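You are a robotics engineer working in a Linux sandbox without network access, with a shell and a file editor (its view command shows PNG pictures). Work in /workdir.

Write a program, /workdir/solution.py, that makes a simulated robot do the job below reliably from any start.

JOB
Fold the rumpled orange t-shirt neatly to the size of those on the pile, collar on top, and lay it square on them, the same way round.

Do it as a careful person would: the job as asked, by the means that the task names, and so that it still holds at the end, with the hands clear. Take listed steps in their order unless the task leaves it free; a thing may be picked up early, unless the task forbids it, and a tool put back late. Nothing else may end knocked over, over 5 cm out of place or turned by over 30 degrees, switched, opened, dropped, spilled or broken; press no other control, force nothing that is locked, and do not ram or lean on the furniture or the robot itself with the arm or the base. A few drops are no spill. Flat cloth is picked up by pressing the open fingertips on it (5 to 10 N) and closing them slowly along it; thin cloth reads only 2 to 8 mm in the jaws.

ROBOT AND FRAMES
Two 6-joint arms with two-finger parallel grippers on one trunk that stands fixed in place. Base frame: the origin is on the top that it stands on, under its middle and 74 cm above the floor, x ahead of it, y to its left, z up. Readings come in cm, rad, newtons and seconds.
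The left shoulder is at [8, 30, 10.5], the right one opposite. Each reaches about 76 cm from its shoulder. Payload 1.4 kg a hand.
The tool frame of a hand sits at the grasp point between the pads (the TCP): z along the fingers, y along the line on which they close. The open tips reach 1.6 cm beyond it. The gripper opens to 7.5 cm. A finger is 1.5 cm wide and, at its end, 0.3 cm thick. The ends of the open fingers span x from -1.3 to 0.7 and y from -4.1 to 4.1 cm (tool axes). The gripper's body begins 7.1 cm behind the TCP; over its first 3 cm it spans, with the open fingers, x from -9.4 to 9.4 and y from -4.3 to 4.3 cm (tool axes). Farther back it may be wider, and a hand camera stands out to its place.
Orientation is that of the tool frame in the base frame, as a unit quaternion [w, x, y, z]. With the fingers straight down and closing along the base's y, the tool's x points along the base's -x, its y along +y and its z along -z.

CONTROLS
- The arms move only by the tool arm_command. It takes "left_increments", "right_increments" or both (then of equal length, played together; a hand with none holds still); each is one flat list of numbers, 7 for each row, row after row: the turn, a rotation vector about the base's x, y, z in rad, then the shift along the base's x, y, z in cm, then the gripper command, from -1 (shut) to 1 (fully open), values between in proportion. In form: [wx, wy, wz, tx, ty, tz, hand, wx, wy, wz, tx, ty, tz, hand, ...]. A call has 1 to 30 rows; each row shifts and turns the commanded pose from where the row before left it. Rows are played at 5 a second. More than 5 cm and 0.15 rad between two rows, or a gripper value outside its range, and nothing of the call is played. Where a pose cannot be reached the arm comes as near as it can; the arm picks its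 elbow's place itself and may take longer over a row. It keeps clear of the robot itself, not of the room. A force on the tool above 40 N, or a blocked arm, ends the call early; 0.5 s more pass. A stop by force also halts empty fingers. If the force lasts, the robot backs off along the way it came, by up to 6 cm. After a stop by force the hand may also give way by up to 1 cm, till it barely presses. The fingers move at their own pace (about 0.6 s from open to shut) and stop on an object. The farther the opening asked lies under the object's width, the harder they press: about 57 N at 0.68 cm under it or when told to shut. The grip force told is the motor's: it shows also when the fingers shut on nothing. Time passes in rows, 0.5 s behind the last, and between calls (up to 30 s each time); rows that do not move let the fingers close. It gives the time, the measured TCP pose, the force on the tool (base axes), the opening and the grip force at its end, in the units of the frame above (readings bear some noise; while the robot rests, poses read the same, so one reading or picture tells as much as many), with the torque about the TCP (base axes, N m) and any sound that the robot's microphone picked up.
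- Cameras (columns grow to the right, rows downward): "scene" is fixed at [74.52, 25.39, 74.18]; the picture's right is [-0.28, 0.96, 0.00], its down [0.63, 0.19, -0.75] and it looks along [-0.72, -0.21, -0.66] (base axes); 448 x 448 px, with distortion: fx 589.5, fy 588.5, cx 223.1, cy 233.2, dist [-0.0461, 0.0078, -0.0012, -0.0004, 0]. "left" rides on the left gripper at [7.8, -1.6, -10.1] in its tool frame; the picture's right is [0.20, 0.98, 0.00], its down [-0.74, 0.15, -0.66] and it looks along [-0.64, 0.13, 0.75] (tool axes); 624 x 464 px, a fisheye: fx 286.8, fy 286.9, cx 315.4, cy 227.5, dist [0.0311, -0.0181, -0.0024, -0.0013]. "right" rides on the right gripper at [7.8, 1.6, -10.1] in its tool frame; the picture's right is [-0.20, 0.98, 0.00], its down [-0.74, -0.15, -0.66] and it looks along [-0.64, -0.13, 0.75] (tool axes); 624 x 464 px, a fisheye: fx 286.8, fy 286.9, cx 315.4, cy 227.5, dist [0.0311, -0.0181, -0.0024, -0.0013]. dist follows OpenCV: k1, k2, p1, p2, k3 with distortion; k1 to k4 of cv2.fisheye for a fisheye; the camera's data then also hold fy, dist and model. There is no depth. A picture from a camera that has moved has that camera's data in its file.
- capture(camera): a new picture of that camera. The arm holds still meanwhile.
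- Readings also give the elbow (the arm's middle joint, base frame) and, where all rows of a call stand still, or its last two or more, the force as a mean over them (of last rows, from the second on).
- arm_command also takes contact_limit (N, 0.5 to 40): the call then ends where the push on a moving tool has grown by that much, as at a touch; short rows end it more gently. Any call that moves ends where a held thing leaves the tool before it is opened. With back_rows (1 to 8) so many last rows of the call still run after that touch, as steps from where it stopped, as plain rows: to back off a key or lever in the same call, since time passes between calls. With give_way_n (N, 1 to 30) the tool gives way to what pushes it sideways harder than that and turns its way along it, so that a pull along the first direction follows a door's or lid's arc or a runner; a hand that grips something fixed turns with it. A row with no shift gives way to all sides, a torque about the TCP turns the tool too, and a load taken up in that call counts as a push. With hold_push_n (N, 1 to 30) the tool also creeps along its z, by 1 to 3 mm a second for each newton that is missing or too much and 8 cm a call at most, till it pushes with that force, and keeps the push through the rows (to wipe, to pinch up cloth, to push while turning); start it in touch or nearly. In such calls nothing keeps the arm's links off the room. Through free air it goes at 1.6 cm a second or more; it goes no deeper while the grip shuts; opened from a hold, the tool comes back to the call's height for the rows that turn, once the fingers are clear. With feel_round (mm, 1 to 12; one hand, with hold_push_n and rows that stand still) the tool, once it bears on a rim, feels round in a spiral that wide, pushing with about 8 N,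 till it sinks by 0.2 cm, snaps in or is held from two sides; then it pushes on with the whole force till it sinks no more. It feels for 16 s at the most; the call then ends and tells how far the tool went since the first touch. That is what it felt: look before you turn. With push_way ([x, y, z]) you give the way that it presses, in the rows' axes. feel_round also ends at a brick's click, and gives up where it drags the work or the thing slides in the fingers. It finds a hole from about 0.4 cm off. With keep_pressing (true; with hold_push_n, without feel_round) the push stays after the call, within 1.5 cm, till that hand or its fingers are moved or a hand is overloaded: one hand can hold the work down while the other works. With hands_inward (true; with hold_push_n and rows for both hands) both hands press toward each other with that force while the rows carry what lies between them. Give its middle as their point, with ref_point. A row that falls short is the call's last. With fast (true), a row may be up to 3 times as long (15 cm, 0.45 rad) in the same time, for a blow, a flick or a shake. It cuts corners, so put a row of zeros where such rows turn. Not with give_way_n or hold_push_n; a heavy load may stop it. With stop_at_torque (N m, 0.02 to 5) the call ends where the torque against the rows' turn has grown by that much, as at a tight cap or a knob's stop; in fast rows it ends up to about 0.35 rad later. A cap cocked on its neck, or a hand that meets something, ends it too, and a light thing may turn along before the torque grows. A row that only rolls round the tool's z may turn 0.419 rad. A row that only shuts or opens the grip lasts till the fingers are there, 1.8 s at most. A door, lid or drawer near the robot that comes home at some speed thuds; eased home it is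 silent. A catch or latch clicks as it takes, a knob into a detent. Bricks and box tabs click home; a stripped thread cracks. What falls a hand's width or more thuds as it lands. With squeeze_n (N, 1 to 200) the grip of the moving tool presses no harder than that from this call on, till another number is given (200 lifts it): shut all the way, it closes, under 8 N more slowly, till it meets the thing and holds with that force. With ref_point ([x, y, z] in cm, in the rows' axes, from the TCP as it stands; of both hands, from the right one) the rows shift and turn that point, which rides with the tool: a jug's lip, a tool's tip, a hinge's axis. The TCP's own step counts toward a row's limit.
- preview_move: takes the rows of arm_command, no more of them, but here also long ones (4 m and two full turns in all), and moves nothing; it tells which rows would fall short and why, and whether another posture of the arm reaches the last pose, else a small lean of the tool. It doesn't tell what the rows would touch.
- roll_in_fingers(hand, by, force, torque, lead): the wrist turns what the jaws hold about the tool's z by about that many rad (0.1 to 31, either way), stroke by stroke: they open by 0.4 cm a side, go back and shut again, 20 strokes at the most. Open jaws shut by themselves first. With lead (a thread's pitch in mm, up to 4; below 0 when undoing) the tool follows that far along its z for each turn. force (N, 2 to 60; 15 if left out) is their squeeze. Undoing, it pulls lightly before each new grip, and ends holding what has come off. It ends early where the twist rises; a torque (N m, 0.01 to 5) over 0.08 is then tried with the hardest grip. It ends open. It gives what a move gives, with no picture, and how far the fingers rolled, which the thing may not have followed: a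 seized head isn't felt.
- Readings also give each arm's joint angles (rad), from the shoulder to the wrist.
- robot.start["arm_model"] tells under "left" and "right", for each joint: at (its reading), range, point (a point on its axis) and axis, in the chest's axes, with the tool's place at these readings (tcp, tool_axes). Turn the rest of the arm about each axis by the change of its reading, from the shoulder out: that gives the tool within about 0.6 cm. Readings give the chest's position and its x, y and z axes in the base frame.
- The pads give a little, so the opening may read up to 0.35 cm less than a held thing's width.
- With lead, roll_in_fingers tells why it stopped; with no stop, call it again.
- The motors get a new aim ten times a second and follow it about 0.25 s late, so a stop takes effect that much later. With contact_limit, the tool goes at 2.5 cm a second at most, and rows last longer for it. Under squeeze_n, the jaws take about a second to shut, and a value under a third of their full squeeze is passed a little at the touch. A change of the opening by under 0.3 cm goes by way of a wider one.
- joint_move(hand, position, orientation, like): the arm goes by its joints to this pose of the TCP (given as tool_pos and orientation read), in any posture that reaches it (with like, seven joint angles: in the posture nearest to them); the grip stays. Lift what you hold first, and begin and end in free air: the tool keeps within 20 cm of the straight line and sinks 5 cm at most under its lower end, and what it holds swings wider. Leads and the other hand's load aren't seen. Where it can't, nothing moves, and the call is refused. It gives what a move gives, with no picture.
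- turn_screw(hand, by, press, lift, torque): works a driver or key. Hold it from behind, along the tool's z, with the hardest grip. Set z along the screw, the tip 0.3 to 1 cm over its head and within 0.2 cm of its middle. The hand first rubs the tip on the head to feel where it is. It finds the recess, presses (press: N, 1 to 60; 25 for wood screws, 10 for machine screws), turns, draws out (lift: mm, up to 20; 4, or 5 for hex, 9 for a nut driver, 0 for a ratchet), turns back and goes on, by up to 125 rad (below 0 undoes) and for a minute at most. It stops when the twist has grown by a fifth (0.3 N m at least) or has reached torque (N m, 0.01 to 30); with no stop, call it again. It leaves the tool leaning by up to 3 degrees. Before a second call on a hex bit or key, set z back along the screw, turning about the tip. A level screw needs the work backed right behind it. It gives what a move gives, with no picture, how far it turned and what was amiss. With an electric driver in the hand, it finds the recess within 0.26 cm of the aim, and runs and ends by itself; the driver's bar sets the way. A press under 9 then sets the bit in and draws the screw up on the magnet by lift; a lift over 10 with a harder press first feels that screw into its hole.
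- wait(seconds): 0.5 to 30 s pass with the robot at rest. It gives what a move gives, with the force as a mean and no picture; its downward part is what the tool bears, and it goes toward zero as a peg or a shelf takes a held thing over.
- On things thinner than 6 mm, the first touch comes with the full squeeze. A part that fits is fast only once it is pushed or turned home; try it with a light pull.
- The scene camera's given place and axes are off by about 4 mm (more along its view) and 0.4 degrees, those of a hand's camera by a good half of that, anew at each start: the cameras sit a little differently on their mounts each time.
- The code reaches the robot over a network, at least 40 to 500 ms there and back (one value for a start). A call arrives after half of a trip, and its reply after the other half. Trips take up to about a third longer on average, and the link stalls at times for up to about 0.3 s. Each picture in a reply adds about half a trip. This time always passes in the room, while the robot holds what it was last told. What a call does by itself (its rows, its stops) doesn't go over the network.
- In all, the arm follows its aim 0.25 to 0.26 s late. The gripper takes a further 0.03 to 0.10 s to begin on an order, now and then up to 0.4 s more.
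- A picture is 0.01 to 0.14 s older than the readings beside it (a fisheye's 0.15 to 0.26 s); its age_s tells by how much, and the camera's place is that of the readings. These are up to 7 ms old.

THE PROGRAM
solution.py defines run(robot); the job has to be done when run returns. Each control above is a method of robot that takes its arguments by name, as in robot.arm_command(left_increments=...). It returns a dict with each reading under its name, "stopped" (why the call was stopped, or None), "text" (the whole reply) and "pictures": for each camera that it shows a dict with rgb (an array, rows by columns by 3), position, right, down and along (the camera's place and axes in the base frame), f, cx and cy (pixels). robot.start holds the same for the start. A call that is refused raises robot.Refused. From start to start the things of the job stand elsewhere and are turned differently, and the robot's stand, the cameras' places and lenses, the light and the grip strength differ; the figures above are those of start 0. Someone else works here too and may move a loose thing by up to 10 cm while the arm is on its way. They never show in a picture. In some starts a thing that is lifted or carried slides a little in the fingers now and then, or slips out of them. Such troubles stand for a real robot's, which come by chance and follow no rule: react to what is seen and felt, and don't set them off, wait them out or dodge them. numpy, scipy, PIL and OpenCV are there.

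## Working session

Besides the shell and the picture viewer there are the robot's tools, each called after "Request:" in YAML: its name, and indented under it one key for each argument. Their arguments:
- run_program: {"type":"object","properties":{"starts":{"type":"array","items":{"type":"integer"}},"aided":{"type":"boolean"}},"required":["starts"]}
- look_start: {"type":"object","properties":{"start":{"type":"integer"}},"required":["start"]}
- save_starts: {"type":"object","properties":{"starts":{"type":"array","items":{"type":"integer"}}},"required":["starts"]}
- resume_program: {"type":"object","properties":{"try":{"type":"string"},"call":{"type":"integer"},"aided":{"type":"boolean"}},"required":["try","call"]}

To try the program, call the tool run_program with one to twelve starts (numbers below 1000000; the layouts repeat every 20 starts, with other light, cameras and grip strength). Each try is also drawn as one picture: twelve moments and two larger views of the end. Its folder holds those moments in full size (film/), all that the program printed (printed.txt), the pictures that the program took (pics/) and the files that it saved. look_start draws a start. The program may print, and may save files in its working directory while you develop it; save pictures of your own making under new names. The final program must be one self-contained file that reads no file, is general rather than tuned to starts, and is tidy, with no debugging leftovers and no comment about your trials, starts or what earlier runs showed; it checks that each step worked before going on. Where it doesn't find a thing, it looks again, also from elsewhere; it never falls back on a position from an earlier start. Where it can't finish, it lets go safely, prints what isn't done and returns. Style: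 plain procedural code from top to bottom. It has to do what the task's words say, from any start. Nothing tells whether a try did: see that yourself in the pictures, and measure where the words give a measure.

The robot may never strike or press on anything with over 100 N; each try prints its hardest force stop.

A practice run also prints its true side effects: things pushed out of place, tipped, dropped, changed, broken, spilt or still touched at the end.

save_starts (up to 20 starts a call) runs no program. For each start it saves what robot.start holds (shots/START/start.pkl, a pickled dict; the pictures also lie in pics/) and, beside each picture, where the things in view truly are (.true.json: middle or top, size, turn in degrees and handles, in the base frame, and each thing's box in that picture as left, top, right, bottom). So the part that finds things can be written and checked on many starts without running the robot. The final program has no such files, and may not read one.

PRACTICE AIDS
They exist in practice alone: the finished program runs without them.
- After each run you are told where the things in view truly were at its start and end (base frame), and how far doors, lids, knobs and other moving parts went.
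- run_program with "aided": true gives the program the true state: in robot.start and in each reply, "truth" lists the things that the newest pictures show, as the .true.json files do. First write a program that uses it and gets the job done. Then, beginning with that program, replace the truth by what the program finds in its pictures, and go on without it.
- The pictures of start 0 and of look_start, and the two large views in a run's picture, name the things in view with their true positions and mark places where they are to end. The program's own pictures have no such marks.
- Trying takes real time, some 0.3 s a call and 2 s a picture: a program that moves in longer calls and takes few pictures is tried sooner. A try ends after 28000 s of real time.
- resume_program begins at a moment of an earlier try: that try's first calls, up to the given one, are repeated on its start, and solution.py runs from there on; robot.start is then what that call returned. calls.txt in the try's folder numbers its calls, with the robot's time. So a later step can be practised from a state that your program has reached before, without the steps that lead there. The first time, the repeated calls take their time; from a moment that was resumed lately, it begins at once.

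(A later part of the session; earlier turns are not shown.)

View /workdir/pics/t.png

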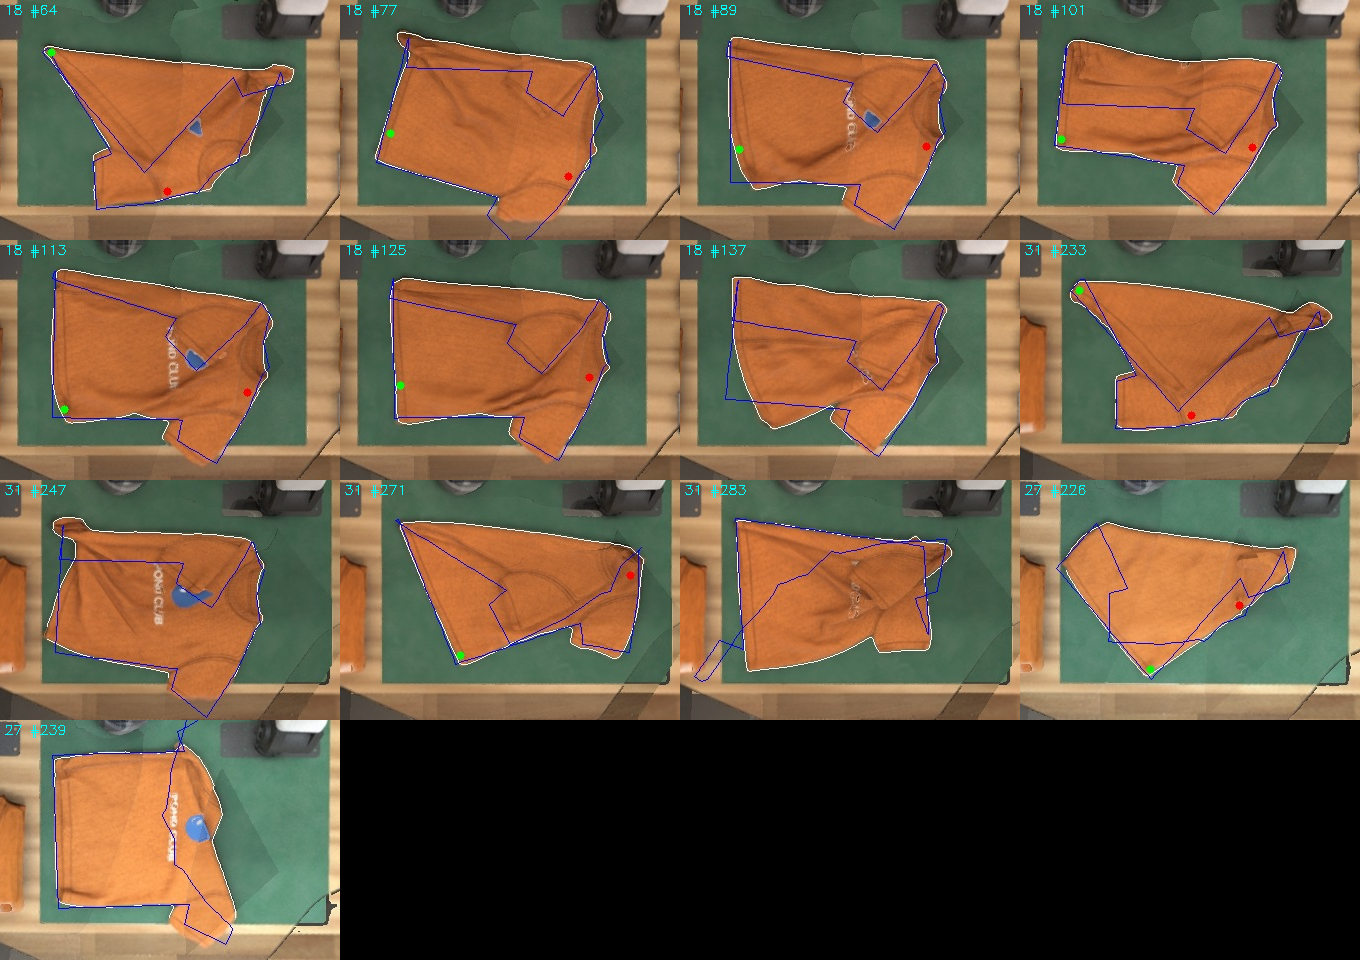

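```bash
cd /workdir; wc -l dev/kin.py dev/see.py dev/find.py dev/mot.py dev/job.py; cat dev/job.py
```

```text
   88 dev/kin.py
  211 dev/see.py
  220 dev/find.py
  185 dev/mot.py
  476 dev/job.py
 1180 total


# ---------------------------------------------------------------- looking round

SURVEY = {"left": np.array([0.0, -0.36, 1.3, 1.42, 1.1, 1.55]), "right": np.array([0.4, -0.36, 1.28, 1.42, 1.05, 1.45])}
SIDEWAYS = np.array([0.3, 0, 0, 0, 0.4, 0])
NARROW = 0.3


def learn_cell(cell):
    """Looks at the mat's borders from several postures (x, y outward, z, yaw) and calibrates arms and cameras."""
    views = [make_view(name, picture, cell.reading) for name, picture in cell.reading["pictures"].items()]
    for stations in (((26, 16, 14, -100), (26, 16, 14, -100)), ((36, -2, 14, -50), (24, 22, 16, -10)),
                     ((17, 0, 14, -5), (34, 20, 18, 30)), ((34, 22, 18, 30), (17, 0, 14, -5)),
                     ((26, 28, 16, 10), (36, -4, 14, -50))):
        tips = {hand: np.array([x, y * SIDE[hand], z]) for hand, (x, y, z, _) in zip(HANDS, stations)}
        angles = [[station[3] * SIDE[hand], 0, 0] for hand, station in zip(HANDS, stations)]
        swing(cell, arrange(cell, tips, angles, angles, LOOSE)[1], gap=NARROW, rest=1)
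        views += [look(cell, hand) for hand in HANDS]
    swing(cell, SURVEY, rest=1)
    views += [look(cell, name) for name in HANDS + ("scene",)]
    calibrate(cell, views)
    return [register(cell, view) for view in views]


def find_pile(cell, height):
    for outward in (1.0, 1.3, 0.6):
        swing(cell, {"left": SURVEY["left"], "right": SURVEY["right"] + outward * SIDEWAYS}, gap=NARROW, rest=1)
        pile = pile_in(cell, register(cell, look(cell, "right")), height)
        if pile is not None:
            cell.keep_off = np.array([at(pile.middle, 0), [pile.length / 2 + 1, pile.width / 2 + 0.5, height - 1.5]])
            cell.wall = min(cell.wall, pile.middle[1] - pile.width / 2 - 6)
            return pile
    raise Trouble("the pile is not to be seen")


def find_cloth(cell, hands=HANDS, height=0.3):
    for outward in (0.0, 0.6):
        swing(cell, {hand: SURVEY[hand] + outward * SIDEWAYS for hand in hands}, gap=NARROW, rest=1)
        cloth = silhouette(cell, [register(cell, look(cell, name)) for name in hands + ("scene",)], height)
        if cloth is not None:
            return cloth
    raise Trouble("the shirt is not to be seen")


# ---------------------------------------------------------------- handling cloth

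ONE_PLY, TWO_PLIES, ALL_PLIES = 0.1, 0.235, 0.6


def holds(cell, hand, least=ONE_PLY):
    return cell.gap[hand] == 0 and least < cell.reading[hand + "_finger_gap"] < 2.5


def pinch_angles(cell, spots, firmness=LEVEL):
    """The angles at which hands can pinch at their spots (place and wished angles), and how awkward that is."""
    wishes = np.array([angles for _, angles in spots.values()], float)
    tips = {hand: at(place, -1.5) for hand, (place, _) in spots.items()}
    angles, _, cost = arrange(cell, tips, wishes, wishes, firmness)
    return angles, cost + sum(np.linalg.norm(place - other) < 1.5 for place, _ in spots.values() for other in cell.missed)


def pinch(cell, spots, gap=3.5, least=ONE_PLY, scoop=False, floor=0.0):
    """Presses the open fingertips on the cloth and closes them slowly; a hand that gets too little presses harder.

    To scoop, one finger stays on the spot while the other comes in from beside the cloth and gets under all plies.
    """
    def pose(hand, z, shut=0.0):
        (yaw, lean, bank), half = angles[hand] + [0, 0, scoop * 21 * (shut ** 2 - 1)], gap / 2 * (1 - shut)
        tip = at(places[hand] - scoop * half * toward(yaw + 90), floor + z + half * abs(toward(bank)[1]))
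        return posture(cell, hand, tip, (yaw, lean, bank))

    places = {hand: place for hand, (place, _) in spots.items()}
    angles, cost = pinch_angles(cell, spots, (0.7, 2.0, 12.0) if scoop else LEVEL)
    if cost > 4:
        raise Trouble("the cloth lies out of reach")
    cell.missed += places.values()
    angles = dict(zip(places, angles))
    above, wishes = zip(*(tip_pose(cell, hand, pose(hand, 4)) for hand in places))
    apart = [at(unit(out) + [0, 2 * SIDE[hand]], 0) * np.clip(10 - np.linalg.norm(out), 0, 2) * (len(places) - 1)
             for hand, out in zip(places, (above - np.mean(above, axis=0))[:, :2])]
    swing(cell, arrange(cell, dict(zip(places, np.add(above, apart) + 5 * UP)), wishes, wishes, LOOSE)[1], gap)
    lead = plan(cell, {hand: [tip + 2 * UP, tip] for hand, tip in zip(places, above)}, 2.5, dict(zip(places, wishes)), LOOSE)
    closing = np.linspace(0, 1, int(1.2 * gap) + 1)
    for harder in (0, 0.6, 1.2):
        paths, gaps = {}, {}
        for hand in lead:
            depth = 0.55 + 0.035 * np.linalg.norm(places[hand] - foot(hand)[:2]) + 0.4 * scoop + harder
            sinking = np.r_[1.8, np.linspace(0.5, -depth, 3 + 3 * scoop)]
            paths[hand] = (lead[hand] + [pose(hand, z) for z in sinking]
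                           + [pose(hand, 0.24 * shut - depth, shut) for shut in closing])
            gaps[hand] = np.r_[np.full(len(lead[hand]) + len(sinking), gap), gap * (1 - closing)]
        for _ in range(3):
            with contextlib.suppress(Trouble):
                play(cell, paths, gaps)
                break
            left = max((gaps[hand] < cell.reading[hand + "_finger_gap"] + 0.1).sum() for hand in paths)
            paths, gaps = ({hand: steps[-left:] for hand, steps in both.items()} for both in (paths, gaps))
        lead = {hand: path[-1:] * 2 for hand, path in lead.items() if not holds(cell, hand, least)}
        if not lead:
            break
    if not all(holds(cell, hand) for hand in places):
        raise Trouble("the fingers get no hold of the cloth")
    cell.missed.clear()


def carry(cell, ways, **how):
    glide(cell, ways, **how)
    if not all(holds(cell, hand) for hand in ways):
        raise Trouble("the cloth slipped from the fingers")


def let_go(cell, strokes, gap=2.5):
    """Opens the fingers and draws them off, first along the cloth by a stroke for each hand, then up."""
    glide(cell, {hand: [aimed_tip(cell, hand) + at(unit(stroke) * gap / 2, 0.2)] for hand, stroke in strokes.items()},
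          pace=0.07 + gap / 6 * np.any(list(strokes.values())), firmness=(9, 9, 9),
          gaps=dict.fromkeys(strokes, np.linspace(0.5, gap, 4)[1:]))
    tips = {hand: aimed_tip(cell, hand) + at(stroke, 0.5) for hand, stroke in strokes.items()}
    paths = plan(cell, {hand: [tip, tip + 7 * UP] for hand, tip in tips.items()}, 1.4, {}, LOOSE)
    play(cell, paths, {hand: [gap] * (len(path) - 3) + [gap + 1, gap + 2] for hand, path in paths.items()})


def tug(cell, place, angles, shift):
    """Drags a place of the cloth a little along the mat."""
    swing(cell, {"right": REST["right"]})
    pinch(cell, {"left": (place, angles)})
    carry(cell, {"left": [at(place, 1), at(place + shift, 1)]}, pace=1.5)
    let_go(cell, {"left": np.zeros(2)})


def put_down(cell):
    """Leaves whatever the hands hold on the mat and takes them clear of it."""
    tips = {hand: aimed_tip(cell, hand) for hand in HANDS}
    holding = [hand for hand in HANDS if holds(cell, hand) and tips[hand][2] > 2]
    low = [hand for hand in HANDS if hand not in holding and tips[hand][2] < 6]
    with contextlib.suppress(Trouble):
        if low:
            let_go(cell, dict.fromkeys(low, np.zeros(2)), gap=4)
        if len(holding) == 1:
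            swing(cell, {hand: REST[hand] for hand in HANDS if hand not in holding})
    with contextlib.suppress(Trouble):
        if holding:
            middle = np.array([cell.mat[0] - 17, (cell.mat[1] - cell.mat[3]) / 2 - 5, 0])
            shift, high = middle - np.mean([tips[hand] for hand in holding], axis=0), 60 - 15 * len(holding)
            glide(cell, {hand: [at(tips[hand] + share * shift, z) for share, z in ((0.2, high), (0.9, high), (1, 7))]
                         for hand in holding}, pace=4, ends={hand: (-60 * SIDE[hand], 10, 0) for hand in HANDS})
    if holding:
        let_go(cell, dict.fromkeys(holding, np.zeros(2)), gap=5)


def arc(start, end, top, low):
    turns = np.linspace(0, np.pi, 13)[1:]
    return [at(start + (end - start) * (0.5 * turn / np.pi + 0.25 * (1 - np.cos(turn))),
               top * np.sin(turn) + low * turn / np.pi) for turn in turns]


def inside(cloth, place, depth=1.2):
    """The nearest place that lies this deep within the cloth."""
    points = GRID[cloth.outside <= max(-depth, cloth.outside.min())]
    return points[np.linalg.norm(points - place, axis=1).argmin()]


# ---------------------------------------------------------------- spreading the shirt

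HEM_CORNER, SLEEVE_TIP = (14.7, 1.3), (-22.6, 32.6)


def hang_and_lay(cell, longest):
    """Hangs the shirt taut from both hands beyond the table's edge and draws it in over the edge, which smooths it."""
    def banked(bank):
        return {hand: (-90 * SIDE[hand], 0, bank * SIDE[hand]) for hand in HANDS}

    def lanes(span):
        first = max(min(-13, cell.mat[1] - 2 - span), cell.pile.middle[1] + cell.pile.width / 2 + 5)
        return {"right": first, "left": first + span}

    edge, tips = cell.mat[0], {hand: aimed_tip(cell, hand) for hand in HANDS}
    span = min(np.linalg.norm(tips["left"] - tips["right"]), longest)
    carry(cell, {hand: [tips[hand] + 8 * UP, [edge + 3, y, 26], [edge + 11, y, 36]]
                 for hand, y in lanes(span - 1).items()}, pace=3.5, ends=banked(45))
    lag = 0
    while lag < 2.3 and span < longest:
        span = min(span + 3, longest)
        carry(cell, {hand: [[edge + 11, y, 36]] for hand, y in lanes(span).items()}, rest=1)
        lag = span - np.linalg.norm(true_tip(cell, "left") - true_tip(cell, "right"))
    span -= max(lag - 1, 0)
    carry(cell, {hand: [[edge + 11, y, 35], [edge + 11, y, 18], [edge + 4, y, 7], [edge - 18, y, 3]]
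                 for hand, y in lanes(span).items()}, pace=3.5, ends=banked(25))
    nearest = {hand: np.interp(abs(y), [13, 18, 25, 30], [10, 12, 14, 16.5]) for hand, y in lanes(span).items()}
    span = np.sqrt(max((span - 0.7) ** 2 - (nearest["left"] - nearest["right"]) ** 2, 0))
    carry(cell, {hand: [[nearest[hand], y, 1]] for hand, y in lanes(span).items()}, pace=2, ends=banked(10))
    let_go(cell, dict.fromkeys(HANDS, np.zeros(2)))


def corners(cloth):
    """Places on the corners of the cloth, those that stick out most first."""
    cover = cv2.filter2D((cloth.mask | ~cloth.known).astype(np.float32), -1, disc(4) / disc(4).sum())
    outward, found = cloth.rim - cloth.middle, []
    handy = outward @ unit(foot("left")[:2] - cloth.middle) / np.linalg.norm(outward, axis=1)
    for corner in cloth.rim[np.argsort(sample(cover, cloth.rim) - 0.1 * handy)]:
        if all(np.linalg.norm(corner - other) > 3 for other in found):
            found.append(corner)
    return [inside(cloth, corner, 1.6) for corner in found]


def trail(cell, places):
    """Hangs the shirt from the first place in reach, shakes it and trails it along the mat. Gives its two ends."""
    swing(cell, {"right": REST["right"]})
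    place = next((place for place in places if pinch_angles(cell, {"left": (place, (-30, 0, 0))})[1] < 0.9), None)
    if place is None:
        cell.missed.clear()
        raise Trouble("no corner of the shirt is within reach")
    pinch(cell, {"left": (place, (-30, 0, 0))})
    x, y = cell.mat[0] - 11, cell.mat[1] - 7
    carry(cell, {"left": [at(place + [4, -1], 12), [x - 4, y - 27, 32], [x + 2, y - 37, 53]]}, pace=4,
          ends={"left": (-50, 50, 0)})
    shake = [v for drop in (-12, 12, -12, 12, 0, 0, 0) for v in (0, 0, 0, 0, 0, drop, -1)]
    cell.reading = cell.robot.arm_command(left_increments=shake, fast=True)
    if cell.reading["stopped"]:
        cell.aim["left"] = measured_joints(cell, "left")
    carry(cell, {"left": [[x + 1, y - 36, 43], [x - 1, y - 25, 25], [x - 3, y - 11, 12], [x - 3, y, 6]]}, pace=4,
          ends={"left": (-80, 10, 0)})
    cloth, held = find_cloth(cell, ("right",), 0.6), true_tip(cell, "left")[:2]
    return held, inside(cloth, max(border(cloth.mask), key=lambda point: np.linalg.norm(point - held)))


def shake_out(cell, cloth, lie):
    """Trails the shirt by a corner, and by its tail till it lies at full length; then lays it out by both ends."""
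    sleeves = [] if lie is None else [free_place(cloth, lie, np.multiply(SLEEVE_TIP, [side, 1])) for side in (1, -1)]
    places = [place for place in sleeves if place is not None] + corners(cloth)
    for least in (36.5, 34, 25):
        held, tail = trail(cell, places)
        if np.linalg.norm(tail - held) > least:
            pinch(cell, {"right": (tail, (heading(held - tail), 0, 0))})
            hang_and_lay(cell, 54)
            return
        glide(cell, {"left": [at(held + [0, 1], 2)]})
        let_go(cell, {"left": np.zeros(2)}, gap=4)
        places = [tail]
    raise Trouble("the shirt hangs bunched")


def free_place(cloth, lie, mark):
    """Where a mark of the pattern can be pinched with no other part of the shirt on or under it, or None."""
    place = on_table(lie, mark)
    other = mirrored(lie, unfolded(lie, mark))
    covered = past_fold(lie, place) < -3 and off_pattern(lie, other)[0] < 1.5
    near = inside(cloth, place, 0.9)
    return None if covered or np.linalg.norm(near - place) > 5 else near


def best_hold(cell, cloth, lie, smooth):
    """The free pair of marks that takes the shirt farthest toward its first fold: its rank, spots and span."""
    crease, holds_found = cell.pile.width / 2, []
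    pairs = ((0, (crease - 1.1, 39.6), (crease + 0.3, 1.3)), (2, (crease + 1, 39.2), HEM_CORNER),
             (2.5, (5, 41), HEM_CORNER), (3, (0, 40.6), HEM_CORNER), (6, SLEEVE_TIP, HEM_CORNER),
             (7, (-21, 28.5), HEM_CORNER))
    for (rank, *marks), side in itertools.product(pairs, (1, -1)):
        marks = np.multiply(marks, [side, 1])
        left, right = (free_place(cloth, lie, mark) for mark in marks)
        if left is None or right is None or abs(wrap(heading(left - right) - 90)) > 70:
            continue
        turn = heading(left - right)
        spots = {"left": (left, (turn - 180, 0, 0)), "right": (right, (turn, 0, 0))}
        cost = pinch_angles(cell, spots)[1]
        astray = np.linalg.norm([left, right] - on_table(lie, marks), axis=1).sum()
        turns_over = (cloth.middle - right) @ toward(turn + 90) > 0
        if cost < 3 and (rank > 0 or smooth and turns_over and astray < 2):
            span = np.linalg.norm(marks[0] - marks[1]) + 0.5 + rank / 2
            holds_found.append((rank + cost + astray / 2 - turns_over, rank, spots, span))
    return min(holds_found, key=lambda hold: hold[0])[1:] if holds_found else (None, None, None)


def first_fold_made(cell, cloth, lie):
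    """Whether the shirt lies face down, collar to the left, with its near side folded in along the right line."""
    hem, shoulder = -past_fold(lie, unfolded(lie, [[0, 2], [0, 38]])) - cell.pile.width / 2
    return cloth.printed < 12 and abs(wrap(lie[2])) < 25 and abs(hem) < 2.1 and abs(shoulder + 0.2) < 1.5


def spread(cell):
    """Lays the shirt out anew from better and better holds, till it lies face down with one side folded in."""
    rank = None
    for _ in range(12):
        cloth = find_cloth(cell)
        lie, badness = fit_shirt(cloth) if area(cloth.mask) > 780 else (None, np.inf)
        if rank == 0 and badness < 40 and first_fold_made(cell, cloth, lie):
            return cloth, lie
        smooth = badness < 40 and area(cloth.mask) > 1000
        rank, spots, span = best_hold(cell, cloth, lie, smooth) if badness < 70 else (None, None, None)
        if spots is None:
            shake_out(cell, cloth, lie if badness < 110 else None)
        else:
            pinch(cell, spots, least=TWO_PLIES)
            hang_and_lay(cell, span)
    raise Trouble("the shirt does not come to lie smooth")


# ---------------------------------------------------------------- folding and stacking

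CUFF, CUFF_CORNER = (22.4, 31.0), (24.6, 33.2)
SLANT = -12
PATIENCE = 2000


def fetch_cuff(cell, cloth, lie):
    """Draws the far sleeve in from the table's edge till its cuff lies on the mat. Gives a place on the cuff."""
    out, over = -toward(lie[3]), unfolded(lie, CUFF_CORNER)[0] + 1 - cell.mat[0]
    if over > 0:
        tug(cell, inside(cloth, unfolded(lie, (17, 32)), 2), (heading(out) - 90, 0, 0), -(over + 0.5) * out)
        cloth = find_cloth(cell)
    sleeve = cloth.rim[in_pattern(lie, cloth.rim)[:, 1] > 24]
    corner = sleeve[(sleeve @ toward(heading(out) + 15)).argmax()]
    return inside(cloth, corner + unfolded(lie, CUFF) - unfolded(lie, CUFF_CORNER), 0.9)


def fold_far_side(cell, cloth, lie):
    """Draws the shirt out by its far cuff and hem corner and turns that side over it."""
    out, width = -toward(lie[3]), 0.75 * cell.pile.width - 0.5 * past_fold(lie, unfolded(lie, (0, 38)))
    places = {"left": fetch_cuff(cell, cloth, lie), "right": unfolded(lie, HEM_CORNER)}
    pinch(cell, {"left": (places["left"], (heading(out) - 110, 0, 0)),
                 "right": (places["right"], (heading(out) + 90, 0, 0))})
    smooth = {"left": unfolded(lie, CUFF) - 1.4 * out, "right": places["right"] - 0.4 * out}
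    corner = np.array([cell.mat[0] - 11 - width, max(cell.pile.middle[1] + width / 2 + 7.5, -11)])
    draws, turns = {}, {}
    for hand, place in smooth.items():
        depth, length = -past_fold(lie, place), (place - smooth["right"]) @ toward(heading(out) + 90)
        drawn = corner + depth * toward(SLANT) + length * toward(SLANT + 90)
        draws[hand] = [at(places[hand], 1), at(place, 1), at(drawn, 1)]
        turns[hand] = arc(drawn, drawn - 2 * (depth - width) * toward(SLANT), 0.75 * (depth - width), 1)
    carry(cell, draws, pace=1.5)
    carry(cell, turns, pace=2, ends={"left": (SLANT - 70, 0, 35), "right": (SLANT + 90, 0, -35)})
    let_go(cell, dict.fromkeys(HANDS, -3 * toward(SLANT)))


def square(shape, width, jut):
    return abs(shape.width - width) < 2.2 and shape.filled > 0.9 and shape.jut < jut


def find_shoulders(cell):
    """The strip that the side folds have left and a spot on each shoulder, tugged into reach where need be."""
    for _ in range(3):
        cloth = find_cloth(cell, height=0.5)
        strip = block(cloth.mask, SLANT + 90)
        if not (square(strip, cell.pile.width, 2.0) and 39 < strip.length < 45 and cloth.printed < 12):
            raise Trouble("the sides of the shirt are not folded in straight")
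        spots = {}
        for hand, depth in zip(HANDS, (0.7, 1.3)):
            points = GRID[cloth.outside < -depth]
            astray = abs(in_block(strip, points)[:, 1] + SIDE[hand] * (strip.width / 2 - 1 - depth))
            spots[hand] = (points[(points @ strip.way - astray).argmax()],
                           (heading(strip.way) - 90 - 45 * SIDE[hand], 20, 0))
        if pinch_angles(cell, spots)[1] < 1.5:
            return cloth, strip, spots
        tug(cell, *spots["left"], 0.5 * strip.way - 3.5 * strip.side)
    raise Trouble("the shoulders lie out of reach")


def fold_in_half(cell):
    """Draws the strip straight by its shoulders, turns its upper half onto the lower and strokes the collar down."""
    cloth, strip, spots = find_shoulders(cell)
    pinch(cell, spots)
    crease = (GRID[cloth.mask] @ strip.way).max() - cell.pile.length + 1.3
    draws, turns = {}, {}
    for hand, (corner, _) in spots.items():
        reach, drawn = corner @ strip.way - crease, corner + 4 * strip.way
        draws[hand] = [at(corner, 1), at(drawn, 1.5)]
        turns[hand] = arc(drawn, drawn - 2 * reach * strip.way, 0.72 * reach, 1.8)
    carry(cell, draws, pace=1.5)
    carry(cell, turns, pace=2.2, ends={"left": (SLANT - 30, 10, 25), "right": (SLANT + 30, 25, 25)})
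    let_go(cell, dict.fromkeys(HANDS, -3 * strip.way), gap=2)


def take_packet(cell):
    """Grips all plies of the folded shirt at its side edges. Gives its shape and the places held, in its own axes."""
    for bite in (4.8, 5.2, 4.4):
        cloth = find_cloth(cell, height=1.5)
        packet = block(hull(cloth.mask), SLANT - 90)
        if not (square(packet, cell.pile.width, 1.5) and abs(packet.length - cell.pile.length) < 1.8
                and len(cloth.badge) and abs(in_block(packet, cloth.badge.mean(0))[1]) < 2.3):
            raise Trouble("the folded shirt is not like those on the pile")
        held, spots = packet.middle + (packet.length / 2 - 6.5) * packet.way, {}
        for hand in HANDS:
            inward = SIDE[hand] * packet.side
            spots[hand] = (inside(cloth, held - packet.width / 2 * inward, 1.5) + (bite - 1.5) * inward,
                           (heading(inward) - 90, 5, 28))
        pinch(cell, spots, gap=6.8, scoop=True)
        if all(holds(cell, hand, ALL_PLIES) for hand in HANDS):
            packet.badge = cloth.badge.mean(0)
            return packet, {hand: in_block(packet, place) for hand, (place, _) in spots.items()}
        let_go(cell, {hand: -3.5 * SIDE[hand] * packet.side for hand in HANDS}, gap=3)
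    raise Trouble("the fingers do not get under the folded shirt")


def pile_from_above(cell, height):
    """The outline of the pile and all on it, from a camera right over it."""
    tip, angles = at(cell.pile.middle + [1, -3], cell.pile.top + 29.5), [(-116, -20, 42)]
    swing(cell, {"left": SURVEY["left"], "right": SURVEY["right"] + SIDEWAYS})
    swing(cell, arrange(cell, {"right": tip}, angles, angles, (9, 9, 9))[1], gap=NARROW, rest=1)
    pile = pile_in(cell, register(cell, look(cell, "right")), height)
    if pile is None:
        raise Trouble("the pile does not look as it should")
    return pile


def stack(cell, packet, held):
    """Carries the folded shirt over and drapes it on the pile, the folded end first."""
    def stations(*steps):
        return {hand: [at(middle + place[0] * toward(way) + place[1] * toward(way + 90), z) for middle, z, way in steps]
                for hand, place in held.items()}

    pile, reach, old = cell.pile, packet.length - 6.5, heading(packet.way)
    new, high = old + wrap(heading(pile.way) - old), pile.top + reach + 5
    # The farther the left arm reaches, the more the hands tilt and the more the shirt hangs to the right.
    askew = 0.12 * max(np.linalg.norm(pile.middle - foot("left")[:2]) - 56, 0)
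    goal = pile.middle + [0, 0.4]
    first, last = packet.middle - 4 * packet.way, goal + [0, askew] - (reach + 1.2) * pile.way
    how = {"ends": {hand: (new + 90 - 90 * SIDE[hand], 0, 22) for hand in HANDS}, "firmness": (3, 1.5, 0.7)}
    carry(cell, stations((packet.middle, 3, old), (first, high, old)), pace=2.5, firmness=how["firmness"])
    carry(cell, stations(*zip(np.linspace(first, last, 7), [high] * 7, np.linspace(old, new, 7))), pace=2, rest=2, **how)
    if not any(holds(cell, hand, 0.9 * ALL_PLIES) for hand in HANDS):
        raise Trouble("the lower plies slipped from the fingers")
    carry(cell, stations((last, high - 2, new), (goal - pile.way, pile.top + 4, new), (goal, pile.top + 1, new)),
          pace=1.2, **how)
    let_go(cell, {hand: -3.5 * SIDE[hand] * pile.side for hand in HANDS}, gap=3)


def check_pile(cell, old, packet):
    """Makes sure that the pile's outline has hardly grown, and that the shirt on top is in its middle and smooth."""
    new = pile_from_above(cell, old.top + 3.2)
    overhang = abs(in_block(old, border(new.mask))) - [old.length / 2, old.width / 2]
    if overhang.max() > 2.0 or abs(in_block(old, new.badge) - in_block(packet, packet.badge)).max() > 1.8:
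        raise Trouble("the shirt does not lie square on the pile")
    if new.creased > 0.8:
        raise Trouble("the shirt lies creased on the pile")


def start_over(cell):
    """Frees the hands and, where the shirt has got onto the pile, brings it back to the mat."""
    put_down(cell)
    try:
        find_cloth(cell)
    except Trouble:
        if cell.pile:
            swing(cell, {"left": REST["left"]})
            pinch(cell, {"right": (cell.pile.middle, (0, 0, 0))}, gap=6, floor=cell.pile.top + 1.2)
            carry(cell, {"right": [at(cell.pile.middle, 25)]})
            put_down(cell)


def run(robot):
    cell = SimpleNamespace(robot=robot, reading=robot.start, errors={name: np.zeros(18) for name in HANDS + ("scene",)},
                           gap={hand: robot.start[hand + "_finger_gap"] for hand in HANDS}, missed=[], pile=None,
                           keep_off=np.zeros((2, 3)), wall=foot("right")[1] - 13)
    cell.aim = {hand: measured_joints(cell, hand) for hand in HANDS}
    for attempt in range(16):
        try:
            if attempt:
                start_over(cell)
            cell.pile = cell.pile or find_pile(cell, pile_height(cell, learn_cell(cell)))
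            fold_far_side(cell, *spread(cell))
            fold_in_half(cell)
            cell.pile = find_pile(cell, cell.pile.top)
            outline = pile_from_above(cell, cell.pile.top)
            packet, held = take_packet(cell)
            stack(cell, packet, held)
            check_pile(cell, outline, packet)
            print("Done: the shirt lies folded on the pile.")
            return
        except (Trouble, robot.Refused) as trouble:
            print("Setback:", trouble)
            if cell.reading["clock"] > PATIENCE:
                break
    with contextlib.suppress(Trouble, robot.Refused):
        put_down(cell)
        swing(cell, REST)
    print("Not done: the shirt is not folded and laid square on the pile.")
```

```bash
cd /workdir; cat dev/kin.py dev/see.py
```

```text
import contextlib
import itertools
from types import SimpleNamespace

import cv2
import numpy as np
from scipy import ndimage as ndi
from scipy.optimize import least_squares
from scipy.spatial.transform import Rotation as Rot

HANDS = ("left", "right")
SIDE = {"left": 1, "right": -1}
UP = np.array([0.0, 0.0, 1.0])
DOWN = np.diag([-1.0, 1.0, -1.0])
UPPER, FORE, WRIST, FORE_BEND = 26.4, 25.225, 7.4, 1.811
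TCP_FROM_WRIST = np.array([4.4, 0.0, 16.63])
LOW = np.array([-2.58, -1.536, 0.6, -1.536, 0.035, -2.059])
HIGH = np.array([3.02, 2.059, 3.054, 1.536, 3.107, 2.059])


def unit(v):
    v = np.asarray(v, float)
    return v / max(np.linalg.norm(v), 1e-9)


def spin(axis, degrees):
    c, s = np.cos(np.radians(degrees)), np.sin(np.radians(degrees))
    return np.array({"x": [[1, 0, 0], [0, c, -s], [0, s, c]], "y": [[c, 0, s], [0, 1, 0], [-s, 0, c]],
                     "z": [[c, -s, 0], [s, c, 0], [0, 0, 1]]}[axis])


def heading(v):
    return float(np.degrees(np.arctan2(v[1], v[0])))


def toward(degrees):
    return np.array([np.cos(np.radians(degrees)), np.sin(np.radians(degrees))])


def wrap(degrees):
    return (degrees + 180.0) % 360.0 - 180.0


def at(xy, z):
    return np.array([xy[0], xy[1], z], float)


def foot(hand):
    return np.array([6.0, 30.0 * SIDE[hand], 10.5])


def joints_for(hand, pos, rot):
    """Joint angles that put the tool at a pose; out of reach, the elbow's angle lies beyond its stop."""
    wrist = np.asarray(pos, float) - rot @ TCP_FROM_WRIST - foot(hand)
    yaw = np.arctan2(wrist[1], wrist[0])
    out = np.array([np.cos(yaw), np.sin(yaw), 0.0])
    across = np.array([-out[1], out[0], 0.0])
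    along = rot[:, 2]
    pitch = np.arctan2(along[2], along @ out)
    r = wrist @ out - 2.0 - WRIST * np.cos(pitch)
    z = wrist[2] - WRIST * np.sin(pitch)
    cos_bend = (r * r + z * z - UPPER ** 2 - FORE ** 2) / (2 * UPPER * FORE)
    bend = np.arccos(np.clip(cos_bend, -1, 0.99)) - 5 * max(cos_bend - 0.99, 0)
    upper = np.arctan2(z, r) + np.arctan2(FORE * np.sin(bend), UPPER + FORE * np.cos(bend))
    q1 = np.pi / 2 - upper
    q2 = FORE_BEND - q1 - (upper - bend)
    q3 = np.pi / 2 - q1 - q2 - pitch
    q4 = np.pi / 2 + SIDE[hand] * np.arcsin(np.clip(along @ across, -1, 1))
    level = np.sin(pitch) * out - np.cos(pitch) * UP
    q5 = SIDE[hand] * np.arctan2(rot[:, 1] @ level, rot[:, 0] @ level)
    return np.array([-SIDE[hand] * yaw, q1, q2, q3, q4, q5])


def chain(hand, q):
    """Shoulder, elbow, two wrist points and TCP for these joint angles, and the tool's axes."""
    s = SIDE[hand]
    out = np.array([np.cos(q[0]), -s * np.sin(q[0]), 0.0])
    pitches = (np.pi / 2 - q[1], FORE_BEND - q[1] - q[2], np.pi / 2 - q[1] - q[2] - q[3])
    points = [foot(hand) + 2.0 * out]
    for length, pitch in zip((UPPER, FORE, WRIST), pitches):
        points.append(points[-1] + length * (np.cos(pitch) * out + np.sin(pitch) * UP))
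    yaw, pitch, sway, roll = np.degrees([-s * q[0], -pitches[2] - np.pi / 2, s * (q[4] - np.pi / 2), s * q[5]])
    rot = spin("z", yaw) @ spin("y", pitch) @ spin("x", sway) @ spin("z", roll) @ DOWN
    return np.array(points + [points[-1] + rot @ TCP_FROM_WRIST]), rot


def matrix(quat):
    return Rot.from_quat([quat[1], quat[2], quat[3], quat[0]]).as_matrix()


# ---------------------------------------------------------------- cameras

SCALE = 5.0
CORNER = np.array([-10.0, -56.0])
GRID = CORNER + np.stack(np.mgrid[0:300, 0:560], -1) / SCALE
JOINT_DOUBT = np.array([0.006, 0.008, 0.008, 0.05, 0.05, 0.05])
MOUNT_DOUBT = np.array([0.004, 0.004, 0.004, 0.2, 0.2, 0.2])
FOOT_DOUBT = np.array([0.006, 0.02, 0.005, 1.0, 0.7, 0.4])
JOINT_PLAY = 0.003


def pixel(xy):
    """Row and column of table points in the top view."""
    return (np.asarray(xy, float)[..., :2] - CORNER) * SCALE


def sample(image, xy, order=1):
    return ndi.map_coordinates(np.asarray(image, np.float32), np.moveaxis(pixel(np.atleast_2d(xy)), -1, 0),
                               order=order, mode="nearest")


def disc(radius):
    return cv2.getStructuringElement(cv2.MORPH_ELLIPSE, (2 * int(round(radius * SCALE)) + 1,) * 2)


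def morph(mask, how, radius):
    return cv2.morphologyEx(mask.astype(np.uint8), how, disc(radius)) > 0


def rays(picture, pixels):
    """Viewing directions of pixels, in the camera's own axes."""
    lens = np.array([[picture["f"], 0, picture["cx"]], [0, picture["fy"], picture["cy"]], [0, 0, 1.0]])
    undistort = cv2.fisheye.undistortPoints if picture["model"] == "fisheye" else cv2.undistortPoints
    flat = undistort(np.array(pixels, float).reshape(-1, 1, 2), lens, np.array(picture["dist"], float))[:, 0]
    ways = np.c_[flat, np.ones(len(flat))]
    return ways / np.linalg.norm(ways, axis=1, keepdims=True)


def project(view, points):
    """Columns and rows at which a view shows points; far outside where it cannot show them."""
    picture, k = view.picture, view.picture["dist"]
    x, y, z = np.moveaxis((points - view.origin) @ view.axes, -1, 0)
    if picture["model"] == "fisheye":
        r = np.hypot(x, y) + 1e-9
        angle = np.arctan2(r, z)
        gain = angle * np.polyval([k[3], k[2], k[1], k[0], 1], angle * angle) / r
        a, b, seen = x * gain, y * gain, angle < 1.05
    else:
        x, y = x / np.maximum(z, 1), y / np.maximum(z, 1)
        r2 = x * x + y * y
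        gain = np.polyval([k[4], k[1], k[0], 1], r2)
        a = x * gain + 2 * k[2] * x * y + k[3] * (r2 + 2 * x * x)
        b = y * gain + k[2] * (r2 + 2 * y * y) + 2 * k[3] * x * y
        seen = r2 < 1
    return (np.where(seen, picture["f"] * a + picture["cx"], -99).astype(np.float32),
            np.where(seen, picture["fy"] * b + picture["cy"], -99).astype(np.float32))


def tones(rgb):
    """Red against green and blue against green, which hardly change with the light, and the brightness."""
    r, g, b = np.moveaxis(cv2.GaussianBlur(np.asarray(rgb, np.float32), (0, 0), 0.8) + 2, -1, 0)
    return np.log(r / g), np.log(b / g), r, g


def colours(rgb, mat_tone):
    """Masks of the mat, the wood, the orange cloth and its print, judged against the mat's colour."""
    red, blue, r, g = tones(rgb)
    red, blue = red - mat_tone[0], blue - mat_tone[1]
    return SimpleNamespace(mat=(red < 0.2) & (red > -0.25) & (abs(blue) < 0.16) & (g > 18),
                           wood=(red > 0.45) & (red < 0.75) & (blue < 0) & (r > 60),
                           warm=(red > 0.58) & (blue < -0.12) & (r > 28),
                           orange=(red - blue > 1.03) & (red > 0.66) & (r > 28),
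                           blue=(blue > 0.42) & (red < 0.35) & (g > 25), pale=(blue > -0.02) & (r > 120),
                           glow=red - blue)


def mat_lines(picture, kinds):
    """Straight borders between mat and wood: the outward normal of each one's viewing plane, and its end rays."""
    red = tones(picture["rgb"])[2]
    mat = cv2.morphologyEx(kinds.mat.astype(np.uint8), cv2.MORPH_OPEN, np.ones((3, 3)))
    steps = np.arange(-3, 4.1, 0.5)
    edge, beyond = np.zeros((0, 2)), np.zeros((0, 2))
    for contour in cv2.findContours(mat, cv2.RETR_EXTERNAL, cv2.CHAIN_APPROX_NONE)[0]:
        if len(contour) < 100:
            continue
        border = contour[:, 0].astype(float)
        run = np.roll(border, -4, 0) - np.roll(border, 4, 0)
        out = np.c_[-run[:, 1], run[:, 0]] / (np.linalg.norm(run, axis=1, keepdims=True) + 1e-9)
        across = np.moveaxis(border[:, None] + out[:, None] * steps[:, None], -1, 0)[::-1]
        profile = ndi.map_coordinates(red, across, order=1)
        dark, rise = profile[:, :1], profile[:, -3:].max(1, keepdims=True) - profile[:, :1]
        offset = steps[-1] + 0.25 - 0.5 * np.clip((profile - dark) / (rise + 1e-6), 0, 1).sum(1, keepdims=True)
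        good = (ndi.map_coordinates(kinds.wood, across[:, :, -1], order=0) > 0) & (rise[:, 0] > 25)
        good &= np.hypot(border[:, 0] - picture["cx"], border[:, 1] - picture["cy"]) < 1.04 * picture["f"]
        edge = np.vstack([edge, (border + out * offset)[good][::2]])
        beyond = np.vstack([beyond, (border + out * 5)[good][::2]])
    if len(edge) < 25:
        return []
    edge, beyond, lines = rays(picture, edge), rays(picture, beyond), []
    chance = np.random.default_rng(0)
    while len(edge) >= 25 and len(lines) < 4:
        normals = np.cross(*edge[chance.integers(len(edge), size=(2, 300))])
        normals = normals[np.linalg.norm(normals, axis=1) > 0.03]
        near = abs(normals @ edge.T) < np.linalg.norm(normals, axis=1, keepdims=True) * 0.6 / picture["f"]
        if not len(near) or near.sum(1).max() < 25:
            break
        on = near[near.sum(1).argmax()]
        _, run, normal = np.linalg.svd(edge[on], full_matrices=False)[2]
        ends = edge[on][[(edge[on] @ run).argmin(), (edge[on] @ run).argmax()]]
        lines.append((normal * np.sign((beyond[on] @ normal).sum()), ends - np.outer(ends @ normal, normal)))
        rest = abs(edge @ normal) > 2.5 / picture["f"]
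        edge, beyond = edge[rest], beyond[rest]
    return lines


def make_view(name, picture, reading):
    """A picture with its camera's pose as the robot reads it, and the mat's borders in it."""
    red, blue, _, g = tones(picture["rgb"])
    green = (red < -0.15) & (blue < -0.03) & (g > 30)
    mat_tone = (np.median(red[green]), np.median(blue[green])) if green.sum() > 1500 else (-0.33, -0.23)
    view = SimpleNamespace(name=name, picture=picture, mat_tone=mat_tone, lines=[],
                           origin=np.array(picture["position"], float),
                           axes=np.array([picture["right"], picture["down"], picture["along"]], float).T)
    pos, rot = np.zeros(3), np.eye(3)
    if name in HANDS:
        pos, rot = np.array(reading[name + "_tool_pos"]), matrix(reading[name + "_orientation"])
        view.joints = joints_for(name, pos, rot)
    view.mount = (rot.T @ (view.origin - pos), rot.T @ view.axes)
    for normal, ends in mat_lines(picture, colours(picture["rgb"], mat_tone)):
        facing = heading(view.axes @ normal)
        if abs(wrap(4 * facing)) < 80:
            view.lines.append((int(round(facing / 90)) % 4, ends))
    return view


def true_pose(hand, joints, errors):
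    """Where a tool truly is at these joint readings. The errors: six of joints, six of camera, six of the foot."""
    points, rot = chain(hand, joints + errors[:6])
    lean = cv2.Rodrigues(errors[12:15].copy())[0]
    return foot(hand) + errors[15:] + lean @ (points[-1] - foot(hand)), lean @ rot


def camera_pose(view, errors, play):
    """Where a view's camera truly was, given the lasting errors and the joints' play in this view."""
    pos, rot = true_pose(view.name, view.joints + play, errors) if view.name in HANDS else (np.zeros(3), np.eye(3))
    return pos + rot @ (view.mount[0] + errors[9:12]), rot @ view.mount[1] @ cv2.Rodrigues(errors[6:9].copy())[0]


def line_misses(view, errors, play, mat):
    """By how much, in units of their precision, a view's borders miss the mat's four sides."""
    origin, axes = camera_pose(view, errors, play)
    misses = [np.zeros(0)]
    for side, ends in view.lines:
        out = toward(mat[4] + 90 * side)
        misses.append(ends @ axes.T @ unit(at(out * origin[2], mat[side] - out @ origin[:2])) / 0.0012)
    return np.concatenate(misses)


def slopes(function, x):
    value = function(x)
    return value, np.array([(function(x + 1e-5 * step) - value) / 1e-5 for step in np.eye(len(x))]).T


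def distrust(misses, limit):
    """A variance for each miss that grows fast for borders which miss by more than the limit."""
    return np.repeat(1 + (misses.reshape(-1, 2) ** 2).mean(1) ** 2 / limit ** 4 * (1 + limit ** 2), 2)


def calibrate(cell, views):
    """Finds the errors of arms and cameras, and the mat's sides, that fit all views together."""
    names = HANDS + ("scene",)
    arm = np.r_[JOINT_DOUBT, MOUNT_DOUBT, FOOT_DOUBT]
    doubt = np.r_[arm, arm, 1.7 * arm, [99.0] * 4, 0.5]
    x = np.r_[np.zeros(54), [25.0] * 4, 0.0]
    for limit in (None, None, None, None, 150, 100, 70, 50, 30, 20, 15):
        weight, pull = np.diag(doubt ** -2.0), -x / doubt ** 2
        for view in (view for view in views if view.lines):
            own = np.r_[18 * names.index(view.name) + np.arange(18), 54:59]
            misses, slope = slopes(lambda v: line_misses(view, v[:18], np.zeros(6), v[18:]), x[own])
            noise = np.diag(distrust(misses, limit) if limit else 400 + misses ** 2 / 4)
            trust = np.linalg.inv(noise + JOINT_PLAY ** 2 * slope[:, :6] @ slope[:, :6].T)
            weight[np.ix_(own, own)] += slope.T @ trust @ slope
            pull[own] -= slope.T @ trust @ misses
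        x = x + np.linalg.solve(weight, pull)
    cell.errors, cell.mat = dict(zip(names, x[:54].reshape(3, 18))), x[54:]


def register(cell, view):
    """Corrects a view's pose by the calibration and by the mat's borders that it shows."""
    errors, play = cell.errors[view.name], np.zeros(6)
    for limit in (40, 20, 8, 4) if view.name in HANDS and view.lines else ():
        misses, slope = slopes(lambda v: line_misses(view, errors, v, cell.mat), play)
        trusted = slope.T / distrust(misses, limit)
        play = play - np.linalg.solve(trusted @ slope + np.eye(6) / JOINT_PLAY ** 2,
                                      trusted @ misses + play / JOINT_PLAY ** 2)
    view.origin, view.axes = camera_pose(view, errors, play)
    view.play = play
    return view


def from_above(view, height):
    """The view as it would look from straight above if all it shows lay at this height."""
    points = np.dstack([GRID, np.full(GRID.shape[:2], height)])
    rgb = cv2.remap(np.ascontiguousarray(view.picture["rgb"]), *project(view, points), cv2.INTER_LINEAR)
    top = colours(rgb, view.mat_tone)
    top.rgb = rgb
    top.seen = morph(rgb.any(2), cv2.MORPH_ERODE, 0.4)
    top.sharp = view.picture["f"] * (view.origin[2] - height) / ((points - view.origin) ** 2).sum(2)
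    return top
```

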